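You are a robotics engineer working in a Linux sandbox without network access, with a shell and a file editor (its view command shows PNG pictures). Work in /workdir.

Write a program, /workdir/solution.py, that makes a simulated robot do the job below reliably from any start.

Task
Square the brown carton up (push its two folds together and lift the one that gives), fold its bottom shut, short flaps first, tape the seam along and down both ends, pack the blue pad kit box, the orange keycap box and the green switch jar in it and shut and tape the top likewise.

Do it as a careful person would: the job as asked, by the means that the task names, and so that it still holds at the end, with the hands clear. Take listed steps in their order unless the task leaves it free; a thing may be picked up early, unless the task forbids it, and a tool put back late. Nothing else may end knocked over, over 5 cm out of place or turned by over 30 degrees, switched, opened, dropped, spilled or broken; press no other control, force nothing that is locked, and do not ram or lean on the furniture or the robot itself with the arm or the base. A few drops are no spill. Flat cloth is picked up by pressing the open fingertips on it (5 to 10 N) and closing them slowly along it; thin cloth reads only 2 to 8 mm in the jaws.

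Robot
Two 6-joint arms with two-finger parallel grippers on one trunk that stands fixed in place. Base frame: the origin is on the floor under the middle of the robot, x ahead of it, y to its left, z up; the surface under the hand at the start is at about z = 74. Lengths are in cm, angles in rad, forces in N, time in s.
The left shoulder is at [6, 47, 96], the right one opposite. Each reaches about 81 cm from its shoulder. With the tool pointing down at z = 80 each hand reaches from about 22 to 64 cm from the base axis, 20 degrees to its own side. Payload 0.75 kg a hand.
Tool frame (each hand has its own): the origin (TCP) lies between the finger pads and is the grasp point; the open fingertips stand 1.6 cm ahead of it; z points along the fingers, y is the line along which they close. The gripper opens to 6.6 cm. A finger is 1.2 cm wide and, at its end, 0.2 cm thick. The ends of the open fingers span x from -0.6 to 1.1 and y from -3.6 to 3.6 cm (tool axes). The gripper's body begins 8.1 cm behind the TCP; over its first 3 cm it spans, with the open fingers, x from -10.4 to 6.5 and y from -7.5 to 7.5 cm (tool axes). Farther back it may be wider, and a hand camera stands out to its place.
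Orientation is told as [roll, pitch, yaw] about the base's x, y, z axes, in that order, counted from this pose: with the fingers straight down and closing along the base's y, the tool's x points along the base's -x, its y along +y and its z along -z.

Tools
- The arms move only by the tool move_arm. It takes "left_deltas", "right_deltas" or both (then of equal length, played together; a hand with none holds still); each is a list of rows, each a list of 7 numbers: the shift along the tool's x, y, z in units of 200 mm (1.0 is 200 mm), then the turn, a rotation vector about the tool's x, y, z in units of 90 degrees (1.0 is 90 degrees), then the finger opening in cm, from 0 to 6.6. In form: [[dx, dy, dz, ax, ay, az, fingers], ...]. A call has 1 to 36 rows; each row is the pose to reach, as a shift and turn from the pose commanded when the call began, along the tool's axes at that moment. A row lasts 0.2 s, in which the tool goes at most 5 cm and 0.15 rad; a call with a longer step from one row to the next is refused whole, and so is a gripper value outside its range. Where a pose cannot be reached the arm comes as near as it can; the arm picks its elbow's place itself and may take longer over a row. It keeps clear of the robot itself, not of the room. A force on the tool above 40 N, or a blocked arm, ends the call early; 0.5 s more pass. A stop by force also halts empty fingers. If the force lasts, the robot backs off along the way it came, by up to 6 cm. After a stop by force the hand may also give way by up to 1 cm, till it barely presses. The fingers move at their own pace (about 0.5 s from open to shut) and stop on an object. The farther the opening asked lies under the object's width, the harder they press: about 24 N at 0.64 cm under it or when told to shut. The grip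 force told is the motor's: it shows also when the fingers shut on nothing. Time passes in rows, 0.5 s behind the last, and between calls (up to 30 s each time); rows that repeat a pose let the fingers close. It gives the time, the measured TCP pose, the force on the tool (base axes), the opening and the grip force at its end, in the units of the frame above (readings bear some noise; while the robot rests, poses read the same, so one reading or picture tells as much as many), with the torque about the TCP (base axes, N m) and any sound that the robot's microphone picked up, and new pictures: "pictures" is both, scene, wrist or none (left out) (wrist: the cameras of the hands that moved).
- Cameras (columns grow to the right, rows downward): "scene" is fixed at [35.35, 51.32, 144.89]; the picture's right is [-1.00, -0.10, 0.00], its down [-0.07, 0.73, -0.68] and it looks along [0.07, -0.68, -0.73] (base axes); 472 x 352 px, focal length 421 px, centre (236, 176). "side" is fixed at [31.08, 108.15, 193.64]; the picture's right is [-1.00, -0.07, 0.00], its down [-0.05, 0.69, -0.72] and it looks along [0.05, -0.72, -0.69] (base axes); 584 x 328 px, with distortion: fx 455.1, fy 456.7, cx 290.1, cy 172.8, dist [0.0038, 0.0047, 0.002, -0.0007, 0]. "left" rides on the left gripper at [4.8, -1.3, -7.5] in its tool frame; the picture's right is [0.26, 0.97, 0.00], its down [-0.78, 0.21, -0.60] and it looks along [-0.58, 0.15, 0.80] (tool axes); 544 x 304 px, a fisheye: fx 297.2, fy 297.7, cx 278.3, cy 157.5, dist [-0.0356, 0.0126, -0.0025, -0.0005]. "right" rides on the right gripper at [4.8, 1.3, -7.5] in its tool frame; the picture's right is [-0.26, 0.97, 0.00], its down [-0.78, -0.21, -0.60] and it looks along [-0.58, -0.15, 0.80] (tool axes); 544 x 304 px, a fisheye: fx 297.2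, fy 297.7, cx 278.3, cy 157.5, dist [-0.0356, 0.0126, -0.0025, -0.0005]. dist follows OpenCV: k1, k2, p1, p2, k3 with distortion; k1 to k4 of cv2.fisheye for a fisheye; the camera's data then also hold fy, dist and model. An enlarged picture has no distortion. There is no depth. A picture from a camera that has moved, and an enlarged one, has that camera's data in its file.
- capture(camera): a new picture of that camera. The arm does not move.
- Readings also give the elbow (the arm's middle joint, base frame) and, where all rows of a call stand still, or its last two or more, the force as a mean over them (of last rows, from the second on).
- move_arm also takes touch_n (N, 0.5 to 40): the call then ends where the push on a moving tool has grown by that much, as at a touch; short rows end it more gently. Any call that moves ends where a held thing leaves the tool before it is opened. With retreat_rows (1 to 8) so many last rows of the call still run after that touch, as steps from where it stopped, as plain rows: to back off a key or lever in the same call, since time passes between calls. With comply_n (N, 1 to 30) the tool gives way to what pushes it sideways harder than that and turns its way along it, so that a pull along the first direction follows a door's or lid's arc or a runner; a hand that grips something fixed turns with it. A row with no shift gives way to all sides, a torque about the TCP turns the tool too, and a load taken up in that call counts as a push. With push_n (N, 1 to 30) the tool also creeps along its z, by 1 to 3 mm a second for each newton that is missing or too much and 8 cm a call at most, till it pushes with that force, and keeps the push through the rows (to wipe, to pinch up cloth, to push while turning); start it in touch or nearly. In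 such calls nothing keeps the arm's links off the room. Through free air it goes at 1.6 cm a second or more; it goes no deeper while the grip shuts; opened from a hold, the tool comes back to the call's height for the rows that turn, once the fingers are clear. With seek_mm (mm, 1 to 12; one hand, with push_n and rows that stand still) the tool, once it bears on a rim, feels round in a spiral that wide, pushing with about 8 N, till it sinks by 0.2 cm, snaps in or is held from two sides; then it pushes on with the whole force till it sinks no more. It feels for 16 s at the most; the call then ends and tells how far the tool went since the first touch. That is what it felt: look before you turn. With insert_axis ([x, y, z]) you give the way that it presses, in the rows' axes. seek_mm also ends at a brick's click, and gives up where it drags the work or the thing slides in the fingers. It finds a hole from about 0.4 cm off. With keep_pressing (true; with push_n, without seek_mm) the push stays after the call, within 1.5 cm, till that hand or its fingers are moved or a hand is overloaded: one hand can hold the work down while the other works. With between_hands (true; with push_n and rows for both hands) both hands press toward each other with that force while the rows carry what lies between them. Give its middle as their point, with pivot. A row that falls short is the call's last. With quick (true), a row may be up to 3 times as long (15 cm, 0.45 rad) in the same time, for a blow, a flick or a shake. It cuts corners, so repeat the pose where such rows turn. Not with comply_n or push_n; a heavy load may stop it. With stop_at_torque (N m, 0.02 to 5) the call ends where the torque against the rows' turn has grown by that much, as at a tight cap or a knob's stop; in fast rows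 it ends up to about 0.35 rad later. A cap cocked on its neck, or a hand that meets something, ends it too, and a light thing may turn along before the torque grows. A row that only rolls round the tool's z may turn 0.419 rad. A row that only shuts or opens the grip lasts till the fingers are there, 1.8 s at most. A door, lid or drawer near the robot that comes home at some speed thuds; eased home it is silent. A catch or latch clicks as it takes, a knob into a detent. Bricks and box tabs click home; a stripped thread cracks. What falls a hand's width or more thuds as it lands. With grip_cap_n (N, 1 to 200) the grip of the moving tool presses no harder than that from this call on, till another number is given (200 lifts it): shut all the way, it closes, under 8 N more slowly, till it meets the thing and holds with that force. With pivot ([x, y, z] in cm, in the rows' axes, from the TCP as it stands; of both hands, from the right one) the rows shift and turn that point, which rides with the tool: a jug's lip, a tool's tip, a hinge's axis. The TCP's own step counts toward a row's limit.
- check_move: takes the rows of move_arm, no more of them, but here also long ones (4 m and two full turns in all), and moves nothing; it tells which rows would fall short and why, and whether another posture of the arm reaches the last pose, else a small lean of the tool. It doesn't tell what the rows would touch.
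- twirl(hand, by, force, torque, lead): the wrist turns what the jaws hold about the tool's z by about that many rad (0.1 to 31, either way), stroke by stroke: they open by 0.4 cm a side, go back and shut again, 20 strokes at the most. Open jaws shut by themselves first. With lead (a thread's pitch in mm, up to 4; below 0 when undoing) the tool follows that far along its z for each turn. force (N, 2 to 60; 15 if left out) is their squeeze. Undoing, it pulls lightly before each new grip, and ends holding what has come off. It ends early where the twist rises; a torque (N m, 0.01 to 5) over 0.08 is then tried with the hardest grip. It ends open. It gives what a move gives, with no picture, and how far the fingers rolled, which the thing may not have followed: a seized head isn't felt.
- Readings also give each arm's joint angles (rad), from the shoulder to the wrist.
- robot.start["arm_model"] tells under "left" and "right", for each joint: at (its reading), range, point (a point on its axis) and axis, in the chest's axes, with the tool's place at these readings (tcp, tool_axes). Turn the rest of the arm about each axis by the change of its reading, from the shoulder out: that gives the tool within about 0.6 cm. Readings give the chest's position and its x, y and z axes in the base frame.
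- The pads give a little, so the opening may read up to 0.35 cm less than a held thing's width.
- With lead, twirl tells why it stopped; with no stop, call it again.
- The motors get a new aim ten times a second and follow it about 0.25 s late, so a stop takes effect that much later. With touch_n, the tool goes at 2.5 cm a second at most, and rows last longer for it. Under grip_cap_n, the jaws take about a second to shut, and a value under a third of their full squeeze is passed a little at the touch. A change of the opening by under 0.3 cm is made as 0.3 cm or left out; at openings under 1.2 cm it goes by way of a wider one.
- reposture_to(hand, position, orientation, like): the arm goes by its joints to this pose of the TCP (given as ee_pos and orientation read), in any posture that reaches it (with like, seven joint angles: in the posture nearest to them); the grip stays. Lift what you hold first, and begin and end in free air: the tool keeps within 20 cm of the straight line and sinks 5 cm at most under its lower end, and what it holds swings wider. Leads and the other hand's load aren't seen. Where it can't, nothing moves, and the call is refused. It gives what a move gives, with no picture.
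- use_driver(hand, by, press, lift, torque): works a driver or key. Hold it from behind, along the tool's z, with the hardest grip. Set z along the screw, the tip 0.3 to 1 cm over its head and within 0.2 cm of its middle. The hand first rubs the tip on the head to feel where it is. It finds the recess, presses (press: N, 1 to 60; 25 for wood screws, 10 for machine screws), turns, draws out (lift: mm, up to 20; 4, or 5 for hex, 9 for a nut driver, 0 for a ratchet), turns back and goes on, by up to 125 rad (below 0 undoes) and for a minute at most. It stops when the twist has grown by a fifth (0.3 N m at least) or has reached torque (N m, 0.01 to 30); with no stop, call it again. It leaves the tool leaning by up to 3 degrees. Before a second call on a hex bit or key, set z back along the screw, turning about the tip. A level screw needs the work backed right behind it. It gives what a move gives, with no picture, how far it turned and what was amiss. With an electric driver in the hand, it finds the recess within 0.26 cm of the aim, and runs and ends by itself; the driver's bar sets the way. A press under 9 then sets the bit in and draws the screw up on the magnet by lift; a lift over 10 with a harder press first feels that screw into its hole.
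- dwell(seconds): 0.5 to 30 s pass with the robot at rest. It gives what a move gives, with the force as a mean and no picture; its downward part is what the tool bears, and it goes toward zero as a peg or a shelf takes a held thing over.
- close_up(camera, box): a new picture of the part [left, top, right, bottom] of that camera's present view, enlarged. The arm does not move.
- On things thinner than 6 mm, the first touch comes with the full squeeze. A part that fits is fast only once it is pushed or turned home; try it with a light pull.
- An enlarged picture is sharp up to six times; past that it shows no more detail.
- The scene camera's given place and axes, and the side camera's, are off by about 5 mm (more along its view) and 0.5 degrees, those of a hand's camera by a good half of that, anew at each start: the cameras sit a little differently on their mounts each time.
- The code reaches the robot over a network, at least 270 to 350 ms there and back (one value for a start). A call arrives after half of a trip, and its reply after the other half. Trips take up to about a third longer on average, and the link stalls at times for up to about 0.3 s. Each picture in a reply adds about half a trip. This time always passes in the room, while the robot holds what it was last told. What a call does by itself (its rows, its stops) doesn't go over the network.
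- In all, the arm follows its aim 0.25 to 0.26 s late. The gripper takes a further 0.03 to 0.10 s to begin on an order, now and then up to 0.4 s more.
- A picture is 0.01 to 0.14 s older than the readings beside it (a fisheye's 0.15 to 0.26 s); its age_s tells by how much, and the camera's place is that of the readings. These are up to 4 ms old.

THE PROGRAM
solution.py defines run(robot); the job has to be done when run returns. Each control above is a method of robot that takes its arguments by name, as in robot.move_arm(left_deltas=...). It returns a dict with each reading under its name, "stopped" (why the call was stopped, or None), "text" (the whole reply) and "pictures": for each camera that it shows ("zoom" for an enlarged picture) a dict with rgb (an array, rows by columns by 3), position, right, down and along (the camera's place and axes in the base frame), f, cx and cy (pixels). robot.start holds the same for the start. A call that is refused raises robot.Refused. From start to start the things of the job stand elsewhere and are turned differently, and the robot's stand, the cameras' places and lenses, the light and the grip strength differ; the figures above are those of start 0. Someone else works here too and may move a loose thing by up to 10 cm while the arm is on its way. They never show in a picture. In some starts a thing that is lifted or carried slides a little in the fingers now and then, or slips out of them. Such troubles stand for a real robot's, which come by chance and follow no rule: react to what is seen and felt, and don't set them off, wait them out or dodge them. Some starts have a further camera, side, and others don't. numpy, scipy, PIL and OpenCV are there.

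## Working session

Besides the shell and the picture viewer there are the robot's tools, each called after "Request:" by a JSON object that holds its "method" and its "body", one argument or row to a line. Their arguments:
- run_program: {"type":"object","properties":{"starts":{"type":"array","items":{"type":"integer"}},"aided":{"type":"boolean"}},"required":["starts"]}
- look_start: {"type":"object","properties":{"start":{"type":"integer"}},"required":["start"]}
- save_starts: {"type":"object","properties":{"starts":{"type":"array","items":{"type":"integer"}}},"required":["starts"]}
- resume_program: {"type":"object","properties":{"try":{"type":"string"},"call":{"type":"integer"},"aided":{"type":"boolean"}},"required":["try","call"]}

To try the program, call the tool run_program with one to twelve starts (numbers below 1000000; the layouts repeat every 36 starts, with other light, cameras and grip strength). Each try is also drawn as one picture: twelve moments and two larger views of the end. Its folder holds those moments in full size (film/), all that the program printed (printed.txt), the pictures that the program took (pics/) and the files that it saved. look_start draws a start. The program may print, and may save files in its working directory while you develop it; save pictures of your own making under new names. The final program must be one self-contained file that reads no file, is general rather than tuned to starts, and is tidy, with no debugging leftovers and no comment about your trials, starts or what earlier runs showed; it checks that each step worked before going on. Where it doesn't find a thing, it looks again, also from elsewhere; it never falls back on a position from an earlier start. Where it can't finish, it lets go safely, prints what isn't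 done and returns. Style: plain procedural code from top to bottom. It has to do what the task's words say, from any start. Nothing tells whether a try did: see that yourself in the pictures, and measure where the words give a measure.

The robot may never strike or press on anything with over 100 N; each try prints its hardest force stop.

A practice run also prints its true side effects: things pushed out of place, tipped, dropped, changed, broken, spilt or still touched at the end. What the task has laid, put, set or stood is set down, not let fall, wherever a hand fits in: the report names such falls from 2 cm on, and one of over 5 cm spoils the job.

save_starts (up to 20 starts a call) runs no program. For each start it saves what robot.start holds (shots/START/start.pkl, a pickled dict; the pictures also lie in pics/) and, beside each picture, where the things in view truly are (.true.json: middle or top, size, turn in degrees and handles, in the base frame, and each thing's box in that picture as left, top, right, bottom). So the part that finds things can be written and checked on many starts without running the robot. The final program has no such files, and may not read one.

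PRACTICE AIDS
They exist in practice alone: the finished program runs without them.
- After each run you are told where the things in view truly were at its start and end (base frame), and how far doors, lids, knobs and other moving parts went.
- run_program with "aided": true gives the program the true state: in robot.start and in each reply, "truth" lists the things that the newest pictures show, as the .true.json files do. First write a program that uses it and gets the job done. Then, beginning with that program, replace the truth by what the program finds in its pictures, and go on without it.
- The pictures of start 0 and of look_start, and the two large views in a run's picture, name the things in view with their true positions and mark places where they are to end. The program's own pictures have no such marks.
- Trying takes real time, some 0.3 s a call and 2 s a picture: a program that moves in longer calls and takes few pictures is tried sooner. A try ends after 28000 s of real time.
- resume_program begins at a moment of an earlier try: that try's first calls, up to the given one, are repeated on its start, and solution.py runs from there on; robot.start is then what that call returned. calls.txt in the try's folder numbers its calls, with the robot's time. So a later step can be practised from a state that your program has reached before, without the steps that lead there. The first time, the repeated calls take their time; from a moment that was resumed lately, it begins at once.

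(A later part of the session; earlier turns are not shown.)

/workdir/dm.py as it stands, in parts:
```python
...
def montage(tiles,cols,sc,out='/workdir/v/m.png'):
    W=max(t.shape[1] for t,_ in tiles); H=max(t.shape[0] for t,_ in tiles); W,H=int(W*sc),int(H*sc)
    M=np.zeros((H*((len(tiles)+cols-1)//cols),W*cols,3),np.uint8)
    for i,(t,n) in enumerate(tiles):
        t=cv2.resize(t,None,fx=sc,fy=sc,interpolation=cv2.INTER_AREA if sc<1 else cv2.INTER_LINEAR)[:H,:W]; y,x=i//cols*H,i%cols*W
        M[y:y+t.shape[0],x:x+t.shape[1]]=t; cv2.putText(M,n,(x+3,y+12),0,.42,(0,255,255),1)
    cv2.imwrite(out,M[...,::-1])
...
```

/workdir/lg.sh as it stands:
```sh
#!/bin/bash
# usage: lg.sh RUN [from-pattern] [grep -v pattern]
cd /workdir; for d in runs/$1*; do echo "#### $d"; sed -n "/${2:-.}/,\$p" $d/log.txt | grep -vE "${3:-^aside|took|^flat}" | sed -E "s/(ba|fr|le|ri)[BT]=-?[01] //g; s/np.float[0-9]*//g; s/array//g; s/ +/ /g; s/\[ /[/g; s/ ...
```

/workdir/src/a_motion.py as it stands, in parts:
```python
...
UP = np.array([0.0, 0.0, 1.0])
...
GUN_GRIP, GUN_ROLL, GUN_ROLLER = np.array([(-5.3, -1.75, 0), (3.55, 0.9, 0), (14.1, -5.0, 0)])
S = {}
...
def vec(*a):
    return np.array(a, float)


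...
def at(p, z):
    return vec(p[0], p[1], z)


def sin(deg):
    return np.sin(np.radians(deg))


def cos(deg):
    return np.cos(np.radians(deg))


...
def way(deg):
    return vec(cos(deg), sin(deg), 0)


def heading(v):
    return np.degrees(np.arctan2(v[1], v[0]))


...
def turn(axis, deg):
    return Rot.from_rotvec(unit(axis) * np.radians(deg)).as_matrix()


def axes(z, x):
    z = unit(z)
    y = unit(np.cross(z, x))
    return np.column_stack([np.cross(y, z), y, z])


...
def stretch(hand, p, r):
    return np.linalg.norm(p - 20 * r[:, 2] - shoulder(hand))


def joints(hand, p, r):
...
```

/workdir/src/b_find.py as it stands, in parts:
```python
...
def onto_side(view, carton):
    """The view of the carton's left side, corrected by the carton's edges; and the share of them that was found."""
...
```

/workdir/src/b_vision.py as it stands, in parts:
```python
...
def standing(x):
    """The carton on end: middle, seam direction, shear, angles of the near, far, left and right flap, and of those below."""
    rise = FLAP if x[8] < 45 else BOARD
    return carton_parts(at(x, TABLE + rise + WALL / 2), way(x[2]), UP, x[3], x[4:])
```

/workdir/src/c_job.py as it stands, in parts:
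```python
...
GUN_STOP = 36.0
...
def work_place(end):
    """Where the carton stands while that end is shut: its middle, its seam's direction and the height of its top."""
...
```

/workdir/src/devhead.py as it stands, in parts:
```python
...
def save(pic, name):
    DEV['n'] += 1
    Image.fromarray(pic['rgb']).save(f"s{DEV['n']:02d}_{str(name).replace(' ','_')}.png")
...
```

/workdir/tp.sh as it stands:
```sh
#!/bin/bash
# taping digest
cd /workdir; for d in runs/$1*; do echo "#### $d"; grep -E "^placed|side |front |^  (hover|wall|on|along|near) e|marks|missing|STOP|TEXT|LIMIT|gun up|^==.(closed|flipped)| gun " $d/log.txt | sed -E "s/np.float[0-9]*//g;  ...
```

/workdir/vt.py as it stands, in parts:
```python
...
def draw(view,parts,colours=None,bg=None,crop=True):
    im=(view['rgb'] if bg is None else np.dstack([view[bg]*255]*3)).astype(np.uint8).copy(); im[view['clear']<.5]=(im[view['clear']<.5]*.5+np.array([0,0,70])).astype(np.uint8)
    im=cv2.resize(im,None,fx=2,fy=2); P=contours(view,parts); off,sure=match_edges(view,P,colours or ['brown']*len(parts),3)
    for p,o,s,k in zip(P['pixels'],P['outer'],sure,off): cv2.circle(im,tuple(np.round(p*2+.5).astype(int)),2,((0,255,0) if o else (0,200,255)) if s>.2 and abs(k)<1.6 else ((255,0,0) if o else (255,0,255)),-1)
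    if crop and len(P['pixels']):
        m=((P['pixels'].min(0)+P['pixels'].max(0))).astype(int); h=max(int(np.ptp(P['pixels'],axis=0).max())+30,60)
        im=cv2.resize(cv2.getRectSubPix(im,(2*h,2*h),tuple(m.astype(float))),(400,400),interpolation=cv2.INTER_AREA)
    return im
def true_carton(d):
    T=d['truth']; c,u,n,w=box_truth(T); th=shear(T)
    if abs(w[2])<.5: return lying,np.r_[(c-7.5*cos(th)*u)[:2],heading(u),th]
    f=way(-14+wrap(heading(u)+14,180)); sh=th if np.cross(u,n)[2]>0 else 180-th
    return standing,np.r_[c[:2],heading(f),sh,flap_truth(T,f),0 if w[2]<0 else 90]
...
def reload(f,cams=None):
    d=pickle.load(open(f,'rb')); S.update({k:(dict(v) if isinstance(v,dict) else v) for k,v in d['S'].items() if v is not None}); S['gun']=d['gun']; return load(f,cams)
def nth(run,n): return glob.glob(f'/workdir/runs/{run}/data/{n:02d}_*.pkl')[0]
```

```bash
cd /workdir; export OMP_NUM_THREADS=1 OPENBLAS_NUM_THREADS=1; cat dm.py | head -20; cat > t30.py <<'E'
from vt import *
T=[]
for run,n in [('069_start112',27),('069_start112',40),('069_start112',65),('069_start117',56),('069_start117',69),('069_start117',72)]:
    f=nth(run,n); d=reload(f); st=sorted(glob.glob(f'/workdir/runs/{run}/state/*.pkl'),key=lambda s:int(s.split('/')[-1][:-4]))
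    nxt=[s for s in st if int(s.split('/')[-1][:-4])>d['call']][0]
    m,tr=true_carton(d); A=d['args']; x=np.r_[A['c'][:2],heading(A['f']),tr[3:]]
    v,known=onto_side(d['views'][0],standing(x)); print(run,n,round(known,2),x,tr)
    T.append((draw(v,standing(x),['any']*12,crop=False)[::2,::2],f'{n} {known:.2f}'))
montage(T,2,1)
E
python3 t30.py
```

```text
# dm.py cols scale cams pattern... : montage of dump pictures -> v/m.png
import sys,glob,pickle,cv2,numpy as np
def montage(tiles,cols,sc,out='/workdir/v/m.png'):
    W=max(t.shape[1] for t,_ in tiles); H=max(t.shape[0] for t,_ in tiles); W,H=int(W*sc),int(H*sc)
    M=np.zeros((H*((len(tiles)+cols-1)//cols),W*cols,3),np.uint8)
    for i,(t,n) in enumerate(tiles):
        t=cv2.resize(t,None,fx=sc,fy=sc,interpolation=cv2.INTER_AREA if sc<1 else cv2.INTER_LINEAR)[:H,:W]; y,x=i//cols*H,i%cols*W
        M[y:y+t.shape[0],x:x+t.shape[1]]=t; cv2.putText(M,n,(x+3,y+12),0,.42,(0,255,255),1)
    cv2.imwrite(out,M[...,::-1])
if __name__=='__main__':
    T=[]
    for pat in sys.argv[4:]:
        for f in sorted(glob.glob('/workdir/runs/'+pat)):
            d=pickle.load(open(f,'rb'))
            T+=[(d['pics'][c]['rgb'],f.split('/')[3][-3:]+' '+f.split('/')[-1][:-4]+' '+c) for c in sys.argv[3].split(',') if c in d['pics']]
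    montage(T,int(sys.argv[1]),float(sys.argv[2]))
069_start112 27 0.83 [ 36.1  -5.4 -19.3  87.4  91.2  89.3  44.6  47.3   0. ] [ 36.4  -5.3 -18.6  87.4  91.2  89.3  44.6  47.3   0. ]
069_start112 40 0.67 [ 36.6  -4.9 -16.4  87.4  90.9  89.9  90.2  90.2   0. ] [ 38.7  -5.4 -15.7  87.4  90.9  89.9  90.2  90.2   0. ]
069_start112 65 0.78 [ 37.2  -4.9 -16.3  87.4  90.7  89.9  90.2  90.2   0. ] [ 37.9  -5.1 -15.7  87.4  90.7  89.9  90.2  90.2   0. ]
069_start117 56 0.91 [ 36.9  -2.7 -16.1  90.1  87.1  87.2  40.4  52.6  90. ] [ 37.   -2.3 -15.7  90.1  87.1  87.2  40.4  52.6  90. ]
069_start117 69 0.68 [ 38.6  -3.2 -17.2  90.1  89.9  89.9  90.2  90.2  90. ] [ 38.9  -2.9 -16.8  90.1  89.9  89.9  90.2  90.2  90. ]
069_start117 72 0.58 [ 38.6  -3.2 -17.2  90.1  89.9  89.9  90.2  90.2  90. ] [ 38.9  -2.9 -16.8  90.1  89.9  89.9  90.2  90.2  90. ]
```

View /workdir/v/m.png

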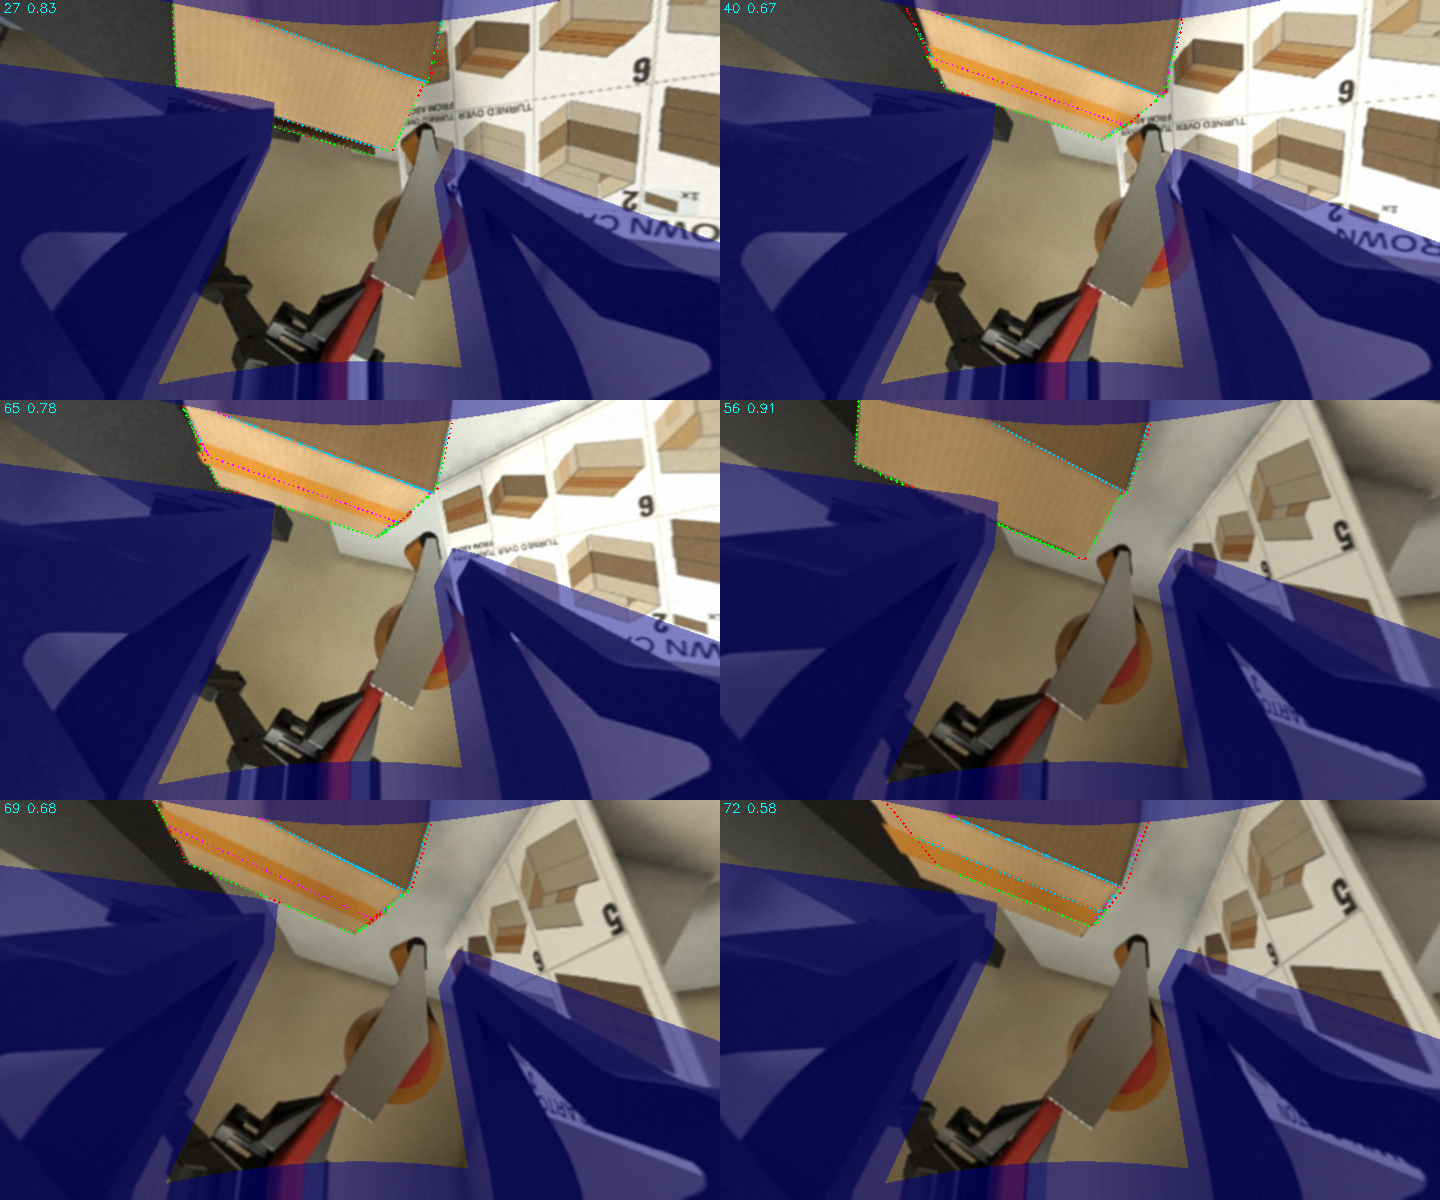

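```bash
cd /workdir; for r in 112 117 119; do echo "## $r"; ./lg.sh 069_start$r '== taped' | grep -A1 -E "standing \[" | grep -v "^--" | paste - - | sed 's/standing //; s/share //; s/w \[.*//' | cut -c1-130 | head -14; done
```

```text
## 112
 #31 [38.1 -5.4 -12.8 87.3 90 89.7 87.5 89.5] 0.77	 err [-0.7 0.1 -0.7 -5.3 -1.1 -0.2 -2.7 -0.7] 
 #33 [38.2 -5.4 -15.8 88 90.1 89.6 44.7 42.7] 0.65	 err [-0.6 0 -0.8 -4.6 -0.9 -0.3 -45.5 -47.5] 
 #34 [37.5 -5 -15.9 86.3 90 89.3 45.6 42.9] 0.64	 err [-1.3 0.3 -0.8 -6.3 -1 -0.6 -44.6 -47.3] 
 #35 [37.9 -5.2 -16.3 87.5 90.1 88.9 45.5 42.9] 0.66	 err [-0.8 0.2 -0.6 -5.1 -0.8 -1 -44.7 -47.3] 
 #36 [36.6 -4.9 -16.4 83.3 91 88.1 45.4 42.4] 0.63	 err [-2.1 0.5 -0.7 -9.3 0.1 -1.8 -44.8 -47.8] 
 #45 [38.1 -5.2 -16.6 88.2 90 90 88.6 86.7] 0.77	 err [-0.6 0.2 -0.9 -4.4 -0.9 0.1 -1.6 -3.5] 
 #47 [37.9 -5.2 -16.3 88.1 90.1 89.8 45.3 42.7] 0.63	 err [-0.7 0.1 -0.6 -4.5 -0.7 -0.1 -44.9 -47.5] 
 #48 [37.8 -4.9 -16.5 88 90.2 89.4 45.4 67.6] 0.65	 err [-0.7 0.1 -0.3 -4.6 -0.6 -0.5 -44.8 -22.6] 
 #49 [37.8 -5.3 -16.4 88 90.3 89.1 44.8 45.4] 0.65	 err [-0.7 0 -0.7 -4.6 -0.5 -0.8 -45.4 -44.8] 
 #50 [36.6 -4.8 -16.4 83.4 89.8 89.6 45.1 42.3] 0.68	 err [-1.8 0.5 -0.7 -9.2 -0.9 -0.3 -45.1 -47.9] 
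 #59 [37.5 -4.8 -16.5 88.2 90 89.9 88.7 86 ] 0.79	 err [-0.6 0.1 -0.8 -4.4 -0.7 0 -1.5 -4.2] 
 #61 [37.2 -4.9 -16.3 87.6 90 89.7 44.5 69.8] 0.66	 err [-0.7 0.1 -0.6 -5 -0.7 -0.2 -45.7 -20.4] 
 #70 [37.4 -4.9 -16.5 88.1 90 89.9 89 85.7] 0.71	 err [-0.5 0.2 -0.8 -4.5 -0.7 0 -1.2 -4.5] 
 #80 [41 -6.3 -10.5 87.8 89.9 89.8 87.2 84 ] 0.81	 err [-0.7 0.1 -0.7 -4.8 -0.8 -0.1 -2.9 -6.2] 
## 117
 #24 [37.3 -6.1 -10.6 87.9 90 89.5 87.7 84.4] 0.88	 err [0 -0.3 -0.2 -4.7 0.1 -0.4 -2.5 -5.8] 
 #26 [36.1 -3 -25.8 92.4 0 0 0.8 0.3] 0.87	 err [0.1 -0.4 -0.2 4.9 0 0 0.3 -0.3] 
 #27 [36.2 -2.4 -21.5 92.4 -0.1 -0.4 0.3 0.5] 0.87	 err [0.3 -0.4 -0.3 4.9 -0.1 -0.4 -0.2 -0.1] 
 #28 [36.4 -2.2 -22.7 92.6 -0.4 -1 -2.9 0.4] 0.81	 err [0.4 -0.1 -0.2 5.1 -0.4 -1 -3.4 -0.2] 
 #29 [36.3 -2.4 -21.8 92.5 -0.1 -0.4 0.3 0.6] 0.88	 err [0.2 -0.3 -0.1 5 -0.1 -0.4 -0.2 0 ] 
 #30 [36.4 -2.5 -22.2 92.5 -0.2 -0.3 0.4 0.7] 0.87	 err [0.2 -0.3 -0.5 5.1 -0.2 -0.3 -0.1 0.1] 
 #31 [36.4 -2.5 -22.4 92.5 -0.1 0.6 -32.8 -33.9] 0.83	 err [0.3 -0.2 -0.2 5 -0.1 0.6 2.8 -0.5] 
 #35 [36.3 -2.5 -22.4 92.7 -0.1 0.5 -32.9 -34.1] 0.82	 err [0.2 -0.2 -0.2 5.2 -0.1 0.5 2.7 -0.8] 
 #39 [37.1 -2.4 -22 92.6 -0.4 -1.1 -33 -33.8] 0.86	 err [0.3 -0.2 -0.3 5.1 -0.4 0.3 2.5 -0.6] 
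 #46 [37 -2.4 -22 92.7 -0.2 -1 -35 -33.5] 0.87	 err [0.2 -0.1 -0.3 5.2 -0.2 0.4 0.5 -0.3] 
 #47 [37.1 -2.4 -22.4 92.7 78.1 80.9 -32.9 -33.1] 0.87	 err [0 -0.1 -0.1 5.2 0.9 -1 2.6 0.1] 
 #48 [36.6 -3.4 -15.4 90.4 78.5 83.1 39.7 51 ] 0.88	 err [-0.1 -0.2 -0.4 0.5 -8.6 -4.1 -0.8 -1.8] 
 #49 [36.8 -2.8 -15 90.4 77.8 84.2 39.9 50.8] 0.87	 err [-0.2 -0.3 -0.6 0.5 -9.3 -3 -0.5 -1.9] 
 #50 [36.8 -2.8 -15.2 90.4 77.4 84.8 39.9 51 ] 0.87	 err [-0.2 -0.4 -0.7 0.5 -9.7 -2.4 -0.5 -1.6] 
## 119
 #33 [37.2 -6.6 -28.7 87.7 89.9 90.1 89.2 84.7] 0.85	 err [-0.5 -0.1 0 -4.9 -0.1 0.1 -1 -5.6] 
 #35 [36.5 -5.3 -29.3 87.6 89.4 90.1 72 73.2] 0.80	 err [-0.6 0 0.1 -5 -0.5 0.1 -18.2 -17.1] 
 #36 [37.2 -2.1 -30.7 87.4 89.1 89.9 72.7 72.3] 0.83	 err [-0.6 0.1 0 -5.2 -0.8 0 -17.5 -17.9] 
 #37 [36.4 -1.4 -28.1 87.5 89 89.8 75.7 75.2] 0.88	 err [-0.6 -0.1 0 -5.1 -0.9 -0.1 -14.5 -15 ] 
 #38 [35.3 -5.3 -22.2 87.7 88.9 89.5 69.2 58.4] 0.77	 err [-0.5 0.1 -0.5 -4.9 -1 -0.4 -21 -31.8] 
 #48 [37.4 -6.3 -17.7 87.3 89.6 89.8 85.3 80.1] 0.82	 err [-0.6 0.1 -0.2 -5.3 -0.3 -0.1 -4.9 -9.9] 
 #50 [37 -6.2 -21.6 87.7 89.4 89.7 69.7 58.5] 0.79	 err [-0.5 0.2 -0.5 -4.9 -0.5 -0.2 -20.5 -31.5] 
 #51 [37 -3.3 -23.1 87.5 89.3 89.7 68.2 55.9] 0.78	 err [-0.6 0 -0.2 -5.1 -0.6 -0.2 -22 -34.1] 
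 #52 [36.9 -3.2 -21.9 87.6 89.4 89.3 68.7 56.3] 0.78	 err [-0.6 -0.1 -0.2 -5 -0.5 -0.6 -21.5 -33.7] 
 #53 [36.9 -3.9 -20.8 87.7 89.3 89.1 69.5 56.7] 0.79	 err [-0.7 0.1 -0.4 -4.9 -0.6 -0.8 -20.7 -33.3] 
 #61 [38.9 -4.9 -20.6 87.4 89.7 89.9 85.3 79 ] 0.84	 err [-0.7 0.1 -0.2 -5.2 -0.3 -0.1 -5 -11 ] 
 #62 [37.5 -4.1 -18.1 87.6 89.3 89.6 69.2 57.6] 0.80	 err [-0.6 0.1 -0.6 -5 -0.7 -0.4 -21.1 -32.4] 
 #63 [37.2 -3.1 -20 87.8 89.1 89.1 57.4 58.7] 0.76	 err [-0.4 -0.1 -0.1 -4.8 -0.8 -0.8 -32.8 -31.3] 
 #64 [35.9 -5.4 -22.8 87.4 88.3 89.1 69.1 57.3] 0.78	 err [-0.6 0.2 -1.1 -5.2 -1.6 -0.8 -21.1 -32.7] 
```

```bash
cd /workdir; for r in 113 118 119 120; do echo "## $r"; grep -E "^  near|^== flipped|marks" runs/069_start$r/log.txt | sed -E "s/ +/ /g; s/\[ /[/g; s/-0\. /0 /g; s/\.([] ])/\1/g; s/marks.*\|/ -> /" | cut -c1-110; done; python3 - <<'E'
from PIL import Image
a=Image.open('/workdir/start0/pics/000_side.png').resize((1168,656)); a.save('/workdir/v/m.png')
E
```

```text
## 113
 near e=[0 0 0] F=[-3 -4 -2] roller [-12.7 -1.5 -2.6 2 57 ] box [0.2 0.8 3.2]
  ->  94 93 87 15
 near e=[-2 -0.5 -0.3] F=[-8 12 -7] roller [-12.5 2.7 -1.5 -2.9 66.6] box [0.4 -0.2 3.8]
  ->  93 85 77 4
 near e=[-2 -0.5 -0.3] F=[-9 15 -5] roller [-12.7 2.5 -1.5 -2.9 67.2] box [0.7 0.5 2 ]
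  ->  86 83 78 6
 near e=[-1.5 -0.3 -0.3] F=[-8 14 -6] roller [-12.7 2.5 -0.9 -4.8 67.2] box [1.2 0 0.8]
  ->  92 92 89 4
  ->  90 81 74 0
  ->  85 83 81 7
== flipped call 1520 t=2721
## 118
 near e=[-2 -0.2 -0.1] F=[-11 12 -6] roller [-12.6 0.4 -5.1 2.3 62.4] box [1 0.5 4.1]
  ->  77 69 64 59
== flipped call 495 t=789
  ->  0 0 0 3
  ->  0 0 0 3
 near e=[-2.3 0 -0.8] F=[-9 12 -8] roller [-12.7 -0.6 -5.4 2.9 61 ] box [0.8 1.1 1.3]
  ->  33 27 26 12
## 119
 near e=[-0.6 -0.3 -0.9] F=[-6 19 -7] roller [-12.5 1 -1.5 1.5 69.7] box [2.8 0 1.7]
  ->  1 0 0 0
 near e=[-0.9 -0.1 -1 ] F=[-5 16 -5] roller [-12.5 3 -2.1 5.8 67.9] box [2.6 -0.4 3.6]
  ->  0 0 0 0
 near e=[-0.6 0.1 -1.1] F=[-5 13 -6] roller [-12.5 1.6 -1.4 0.3 67.9] box [2.6 0.4 0.4]
 near e=[-0.6 -0.1 -1.4] F=[-6 16 -6] roller [-12.6 1.2 -2.8 0.6 65.5] box [2.2 0.1 0.7]
 near e=[0.1 0 -1.2] F=[3 -14 -2] roller [-12.6 1.5 -1.7 1.4 70.3] box [3.7 -0.5 1.2]
  ->  2 0 2 2
## 120
 near e=[-1.9 -0.1 -0.6] F=[-9 11 -6] roller [-12.6 1.6 -3.3 -2.5 64.8] box [0.7 0 1.3]
  ->  0 0 0 0
 near e=[-1.7 -0.1 0 ] F=[-9 11 -6] roller [-12.5 2.8 -1.9 -5.3 65.4] box [0.9 -0.7 0.5]
  ->  0 0 0 0
  ->  0 0 0 0
 near e=[-1.6 -0.2 -0.1] F=[-9 12 -6] roller [-12.7 2.6 -1.9 -5 65.3] box [1 0 0.9]
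  ->  0 0 0 0
  ->  0 0 0 0
  ->  0 0 1 0
== flipped call 1242 t=2233
```

View /workdir/v/m.png

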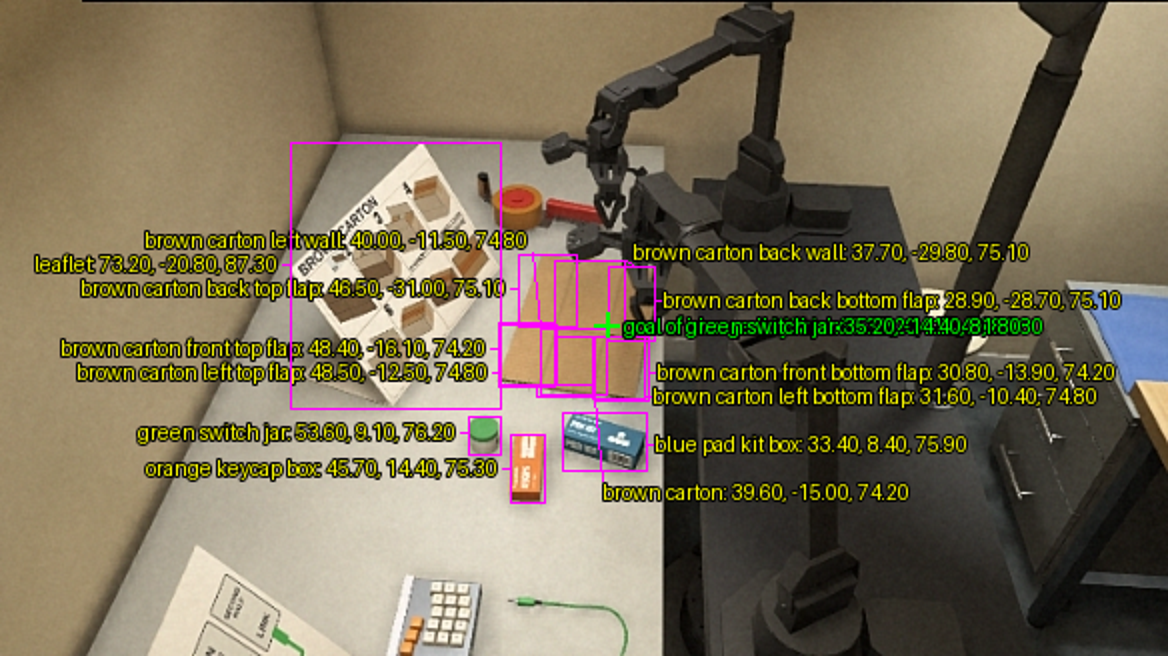

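```bash
cd /workdir; ./tp.sh 069_start120 120 | tail -22; echo; ./tp.sh 069_start119 120 | tail -36; ls runs/069_start120/film runs/069_start119/film | paste -sd' '
```

```text
 TEXT 1199 heard: snap
 TEXT 1203 stopped in row 2 (right hand): the held thing left the tool; the commanded pose is now the measured one
 STOPPED 1203 stopped in row 2 (right hand): the held thing left the tool; the commanded pose is now the measured one
 #80 gun (([48.6, -53 ]), 10) err [14.9 -1.6] -65
 marks 0.74 18 20 20 20 | 82 79 79 79 78 79 77 73 71 70 67 64 61 57 53 48 42 34 55 80 80 79 80 80 | 0 0 1 0
missing ['near end']
== closed call 1228 t=2196
== flipped call 1242 t=2233
placed? [-3.3 0.3 0 ] -1
placed? [-3.1 1 0 ] -2
placed? [-3.2 1 0 ] -1
placed? [-3.2 1 0 ] -2
 inside blue [16.4 33 0 ]
 inside oran [25.1 9.5 1.3]
 inside gree [17.6 17.5 0 ]
placed? [-5.4 -0.3 0 ] 2
placed? [-5.1 1.6 0 ] 2
placed? [-5 1.7 0 ] 1
placed? [-5 1.8 0 ] 0
 #107 gun (([30.9, -49.4]), 75) err [-2.8 2 ] 0
 #108 gun None [33.7, -51.4, 76.7]
END ["the bottom's near end is not wholly taped", 'the tape gun is not found, and the steps after that are not done']

 LIMIT 1300 right [1, 'far'] [12.4 12.9 104.6] [1.8, 1.17, 0.21, -1.43, 1.72, -0.07] 60.6
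 TEXT 1301 right hand out of reach, approached as far as the arm can: row 19 (row 19: the arm is stretched; short by 0.6
 LIMIT 1301 right ['far'] [12.2 12.9 104.2] [1.8, 1.15, 0.27, -1.44, 1.72, -0.05] 60.5
 LIMIT 1301 right [1, 'far'] [11.4 13.1 103.9] [1.81, 1.19, 0.21, -1.45, 1.73, -0.08] 60.9
 TEXT 1302 right hand out of reach, approached as far as the arm can: row 1 (row 1: the arm is stretched; short by 0.8 c
 LIMIT 1302 right ['far'] [11.8 12.9 104.1] [1.81, 1.14, 0.29, -1.44, 1.72, -0.05] 60.5
 LIMIT 1303 right ['far'] [12.1 11.7 103.8] [1.8, 0.98, 0.6, -1.37, 1.7, 0.15] 59.4
 TEXT 1304 right hand out of reach, approached as far as the arm can: row 22 (row 22: the arm is stretched; short by 0.4
 LIMIT 1304 right ['far'] [10.7 12.1 106.2] [1.83, 1.15, 0.21, -1.45, 1.76, -0.09] 60.6
 TEXT 1305 right hand out of reach, approached as far as the arm can: row 4 (row 4: the arm is stretched; short by 0.9 c
 LIMIT 1305 right ['far'] [11.4 11.9 107.6] [1.81, 1.1, 0.21, -1.38, 1.75, -0.09] 60.6
 LIMIT 1306 right ['far'] [11.4 11.9 107.6] [1.81, 1.1, 0.21, -1.38, 1.75, -0.09] 60.6
 TEXT 1307 heard: snap
 STOPPED 1308 stopped in row 18 (right hand): the arm was blocked; the commanded pose is now the measured one
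 LIMIT 1308 right ['far'] [47 -20.6 115.6] [0.55, 0.58, 0.36, 0.06, 2.05, -0.6] 60.4
 TEXT 1309 right hand out of reach, approached as far as the arm can: row 1 (row 1: joint 3, 5 at its end (1 is at the s
 LIMIT 1309 right ['far'] [47 -20.6 115.6] [0.55, 0.58, 0.36, 0.06, 2.05, -0.6] 60.4
 TEXT 1310 right hand out of reach, approached as far as the arm can: row 1 (row 1: joint 3, 5 at its end (1 is at the s
 LIMIT 1310 right ['far'] [47 -20.6 115.6] [0.55, 0.58, 0.36, 0.06, 2.05, -0.6] 60.4
 LIMIT 1311 right ['far'] [47 -21.5 114.9] [0.53, 0.5, 0.54, 0.06, 1.96, -0.68] 59.7
 TEXT 1312 right hand out of reach, approached as far as the arm can: row 1 (row 1: joint 3, 5 at its end (1 is at the s
 LIMIT 1312 right ['far'] [47 -20.5 115.4] [0.55, 0.59, 0.36, 0.06, 2.05, -0.6] 60.4
 TEXT 1313 heard: thud
 LIMIT 1313 right [4, 'far'] [47 -20.5 118.4] [0.55, 0.63, 0.21, 0.06, 2.16, -0.59] 62.4
 TEXT 1314 right hand out of reach, approached as far as the arm can: row 1 (row 1: the arm is stretched; short by 2.5 c
 LIMIT 1314 right ['far'] [47.2 -20.4 115.2] [0.55, 0.64, 0.27, 0.06, 2.1, -0.59] 60.5
 #86 gun (([49.9, -49.5]), -12) None
 LIMIT 1317 right ['far'] [45.3 -19.2 116 ] [0.59, 0.55, 0.4, 0.07, 2.05, -0.52] 60.3
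 marks 0.97 23 24 23 22 | 84 82 80 80 80 80 80 79 78 77 75 73 72 71 69 67 65 64 62 70 79 79 79 79 | 2 0 2 2
missing ['near end']
== closed call 1335 t=2296
placed? [4.6 1.7 0 ] -14
placed? [0.8 0.3 0 ] -7
placed? [1.8 2.7 0 ] -13
placed? [1.8 4.2 0 ] -13
END ['the tape gun is not found, and the steps after that are not done']
runs/069_start119/film: 00_0s.png 01_1455s.png 02_1779s.png 03_1967s.png 04_2062s.png 05_2177s.png 06_2206s.png 07_2245s.png 08_2300s.png 09_2389s.png 10_2428s.png 11_2452s.png  runs/069_start120/film: 00_0s.png 01_1768s.png 02_2092s.png 03_2280s.png 04_2407s.png 05_2489s.png 06_2553s.png 07_2693s.png 08_2754s.png 09_2814s.png 10_2848s.png 11_2875s.png
```

```bash
cd /workdir; ./lg.sh 069_start120 '== closed call 1045' | sed -n '/gun up/,/1228/p' | cut -c1-140 | head -24; sed -n 1192,1208p runs/069_start120/calls.txt | paste -sd';'; cat > t31.py <<'E'
from vt import *
gun = axes(vec(cos(GUN_STOP), 0, -sin(GUN_STOP)), vec(sin(GUN_STOP), 0, cos(GUN_STOP))).T
S['gun'] = (gun @ (GUN_ROLLER - GUN_GRIP + 0.5 * way(0)), gun)
def gp(c,f,top,a,h,lean,across=0):
    l,(roller,gun)=np.cross(UP,f),S['gun']; r=turn(l,-lean)@np.column_stack([-UP,f,-l])@gun.T; return at(c,top+h)+a*f+across*l-r@roller,r
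for edge in (18,28,33):
  S['edge']=edge
  for end in ('bottom','top'):
    c,f,top=work_place(end); print(edge,end,c[:2],round(heading(f),1))
    for name,dc,dy in (('nom',(0,0),0),('yaw-6',(0,0),-6),('yaw+6',(0,0),6),('f+2',(2,0),0),('f-2',(-2,0),0),('l+2',(0,2),0)):
        g=turn(UP,dy)@f; cc=c+dc[0]*f+dc[1]*np.cross(UP,f)
        print('   ',name,[ (round(stretch('right',*gp(cc,g,top,*s)),1), round(joints('right',*gp(cc,g,top,*s))[4],2)) for s in ((15,1.5,18),(15,-6.5,7),(10.3,3,12),(-14.5,2,70),(-13,-5,70),(-9,7,70))])
E
python3 t31.py | sed 's/np.float64//g; s/[()]//g; s/, / /g'
```

```text
 gun up r p=[48.8 -55 96.6] err=[-0.2 -0.1 -1 ] F=[2 -1 -7] o=2.16 g=26.8
 #78 side 0.50 [15.7 -1.4 1.5 2.6 20.2] share 0.67 err [0 0 -0.2 0.8 0.1]
 #79 front [14.9 0.1 1.6 0.5 17.6] share 0.56 err [-0.3 -0.1 0 0.8 -0.5]
 #80 front [14.8 0 1.5 0.3 17.5] share 0.55 err [-0.1 -0.3 -0.2 1.7 -0.4]
 hover e=[-0.1 0.1 0.2] F=[11 10 2] roller [15.1 0.4 1.7 -1.6 18.4] box [0.7 0 0.3]
== hover call 1181 t=2095
 wall e=[2.4 -0.9 0.4] F=[16 6 -2] roller [13 -0.4 -7.2 -0.5 16.5] box [0.5 0.3 0.3]
 TEXT 1187 heard: rip, rip
 on e=[0.5 -0.3 2.2] F=[9 7 8] roller [10.9 0 1 -2.5 14.6] box [0.5 0.3 0.3]
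 on e=[0.4 -0.2 2.2] F=[9 6 5] roller [10.8 0 1 -2.5 14.6] box [0.6 0.4 0.3]
 on e=[0.3 -0.3 2.8] F=[7 4 8] roller [10.9 1 1 -5.6 14.6] box [0.6 0.4 0.3]
== taped call 1198 t=2144
 TEXT 1199 heard: snap
 TEXT 1203 stopped in row 2 (right hand): the held thing left the tool; the commanded pose is now the measured one
 STOPPED 1203 stopped in row 2 (right hand): the held thing left the tool; the commanded pose is now the measured one
 #80 gun (([48.6, -53 ]), 10) err [14.9 -1.6] -65
 #81 standing [32.5 -5.3 -16.5 87.5 89.9 89.5 87.4 81.2] share 0.81
 err [-0.4 -0.1 -0.2 -5.1 -0.1 -0.5 -2.9 -8.8] w [0 0 -1]
 marks 0.74 18 20 20 20 | 82 79 79 79 78 79 77 73 71 70 67 64 61 57 53 48 42 34 55 80 80 79 80 80 | 0 0 1 0
closed: t=2196 c=[32.9 -5.2 86.6] az=164 w=[0 0 -1] baB=90 frB=90 leB=90 leW=87 riB=90 
missing ['near end']
== closed call 1228 t=2196
1192 2126.9 s capture;1193 2127.5 s capture;1194 2135.8 s move_arm;1195 2139.5 s move_arm;1196 2139.8 s capture;1197 2140.4 s capture;1198 2143.6 s move_arm;1199 2146.3 s move_arm;1200 2148.4 s move_arm;1201 2156.5 s move_arm;1202 2158.6 s move_arm;1203 2160.8 s move_arm;1204 2162.0 s move_arm;1205 2167.3 s move_arm;1206 2168.8 s move_arm;1207 2170.3 s move_arm;1208 2170.6 s capture
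18 bottom [35. -6.] -14.0
    nom [54.3 1.08 54.1 1.07 55.2 1.21 47.5 1.5 45.1 1.42 46.1 1.43]
    yaw-6 [53.3 1.05 52.4 1.0 54.3 1.17 51.9 1.58 49.5 1.5 50.1 1.51]
    yaw+6 [55.4 1.13 55.7 1.16 56.2 1.26 43.1 1.43 40.5 1.35 42.2 1.35]
    f+2 [55.3 1.11 55.3 1.11 56.1 1.24 46.3 1.46 43.9 1.39 45.1 1.39]
    f-2 [53.4 1.06 52.9 1.03 54.3 1.18 48.8 1.53 46.3 1.46 47.2 1.47]
    l+2 [55.6 1.11 55.4 1.1 56.5 1.24 49.0 1.48 46.6 1.41 47.7 1.41]
18 top [35.  -2.5] -14.0
    nom [52.3 0.87 52.9 0.88 52.9 0.98 49.1 1.44 47.8 1.38 46.9 1.37]
    yaw-6 [51.2 0.83 51.1 0.8 52.0 0.94 53.7 1.53 52.3 1.46 51.1 1.46]
    yaw+6 [53.4 0.91 54.7 0.97 53.9 1.03 44.4 1.36 43.2 1.31 42.7 1.29]
    f+2 [53.2 0.89 54.1 0.92 53.8 1.01 47.9 1.4 46.6 1.35 45.9 1.33]
    f-2 [51.4 0.84 51.7 0.84 52.1 0.95 50.4 1.48 49.0 1.41 48.0 1.41]
    l+2 [53.7 0.9 54.4 0.91 54.4 1.01 50.7 1.43 49.4 1.37 48.6 1.36]
28 bottom [35.5 -5.8] -14.8
    nom [54.6 1.09 54.3 1.07 55.5 1.21 48.1 1.5 45.7 1.42 46.8 1.43]
    yaw-6 [53.6 1.05 52.7 1.0 54.6 1.17 52.5 1.58 50.2 1.5 50.7 1.51]
    yaw+6 [55.6 1.14 56.0 1.16 56.4 1.27 43.7 1.42 41.2 1.35 42.8 1.35]
    f+2 [55.5 1.12 55.5 1.12 56.4 1.24 47.0 1.46 44.5 1.39 45.8 1.39]
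    f-2 [53.7 1.06 53.2 1.03 54.6 1.18 49.4 1.53 47.0 1.46 47.8 1.47]
    l+2 [55.9 1.12 55.7 1.1 56.8 1.25 49.6 1.48 47.3 1.41 48.3 1.41]
28 top [35.5 -2.5] -14.8
    nom [52.4 0.87 53.0 0.88 53.1 0.98 49.6 1.44 48.3 1.38 47.4 1.37]
    yaw-6 [51.3 0.84 51.2 0.8 52.1 0.94 54.1 1.53 52.8 1.47 51.6 1.46]
    yaw+6 [53.5 0.92 54.8 0.97 54.1 1.03 44.9 1.36 43.6 1.31 43.1 1.29]
    f+2 [53.4 0.9 54.2 0.92 54.0 1.01 48.4 1.41 47.1 1.35 46.4 1.33]
    f-2 [51.5 0.85 51.9 0.84 52.2 0.96 50.8 1.48 49.5 1.41 48.4 1.41]
    l+2 [53.9 0.9 54.5 0.91 54.6 1.01 51.2 1.43 49.9 1.37 49.0 1.36]
33 bottom [38.5 -4.2] -20.0
    nom [56.3 1.13 55.8 1.09 57.2 1.25 52.2 1.51 49.9 1.43 50.7 1.44]
    yaw-6 [55.4 1.09 54.2 1.01 56.4 1.21 56.7 1.61 54.4 1.53 54.7 1.54]
    yaw+6 [57.4 1.18 57.5 1.18 58.2 1.31 47.7 1.42 45.4 1.35 46.7 1.35]
    f+2 [57.2 1.16 56.9 1.14 58.0 1.29 51.0 1.47 48.8 1.4 49.7 1.4]
    f-2 [55.5 1.1 54.8 1.05 56.5 1.22 53.4 1.54 51.2 1.47 51.8 1.48]
    l+2 [57.8 1.18 57.3 1.13 58.6 1.31 53.7 1.5 51.5 1.42 52.3 1.43]
33 top [38.5 -2.5] -20.0
    nom [53.4 0.89 53.8 0.88 54.1 1.0 52.5 1.46 51.2 1.4 50.2 1.39]
    yaw-6 [52.4 0.86 52.0 0.8 53.2 0.96 57.0 1.57 55.7 1.5 54.4 1.49]
    yaw+6 [54.5 0.93 55.6 0.97 55.1 1.05 47.8 1.37 46.5 1.32 45.9 1.3]
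    f+2 [54.3 0.91 54.9 0.92 54.9 1.02 51.3 1.43 50.0 1.37 49.2 1.35]
    f-2 [52.6 0.87 52.7 0.84 53.3 0.97 53.7 1.5 52.4 1.43 51.3 1.43]
    l+2 [55.0 0.93 55.3 0.92 55.6 1.04 54.1 1.45 52.8 1.39 51.9 1.38]
```

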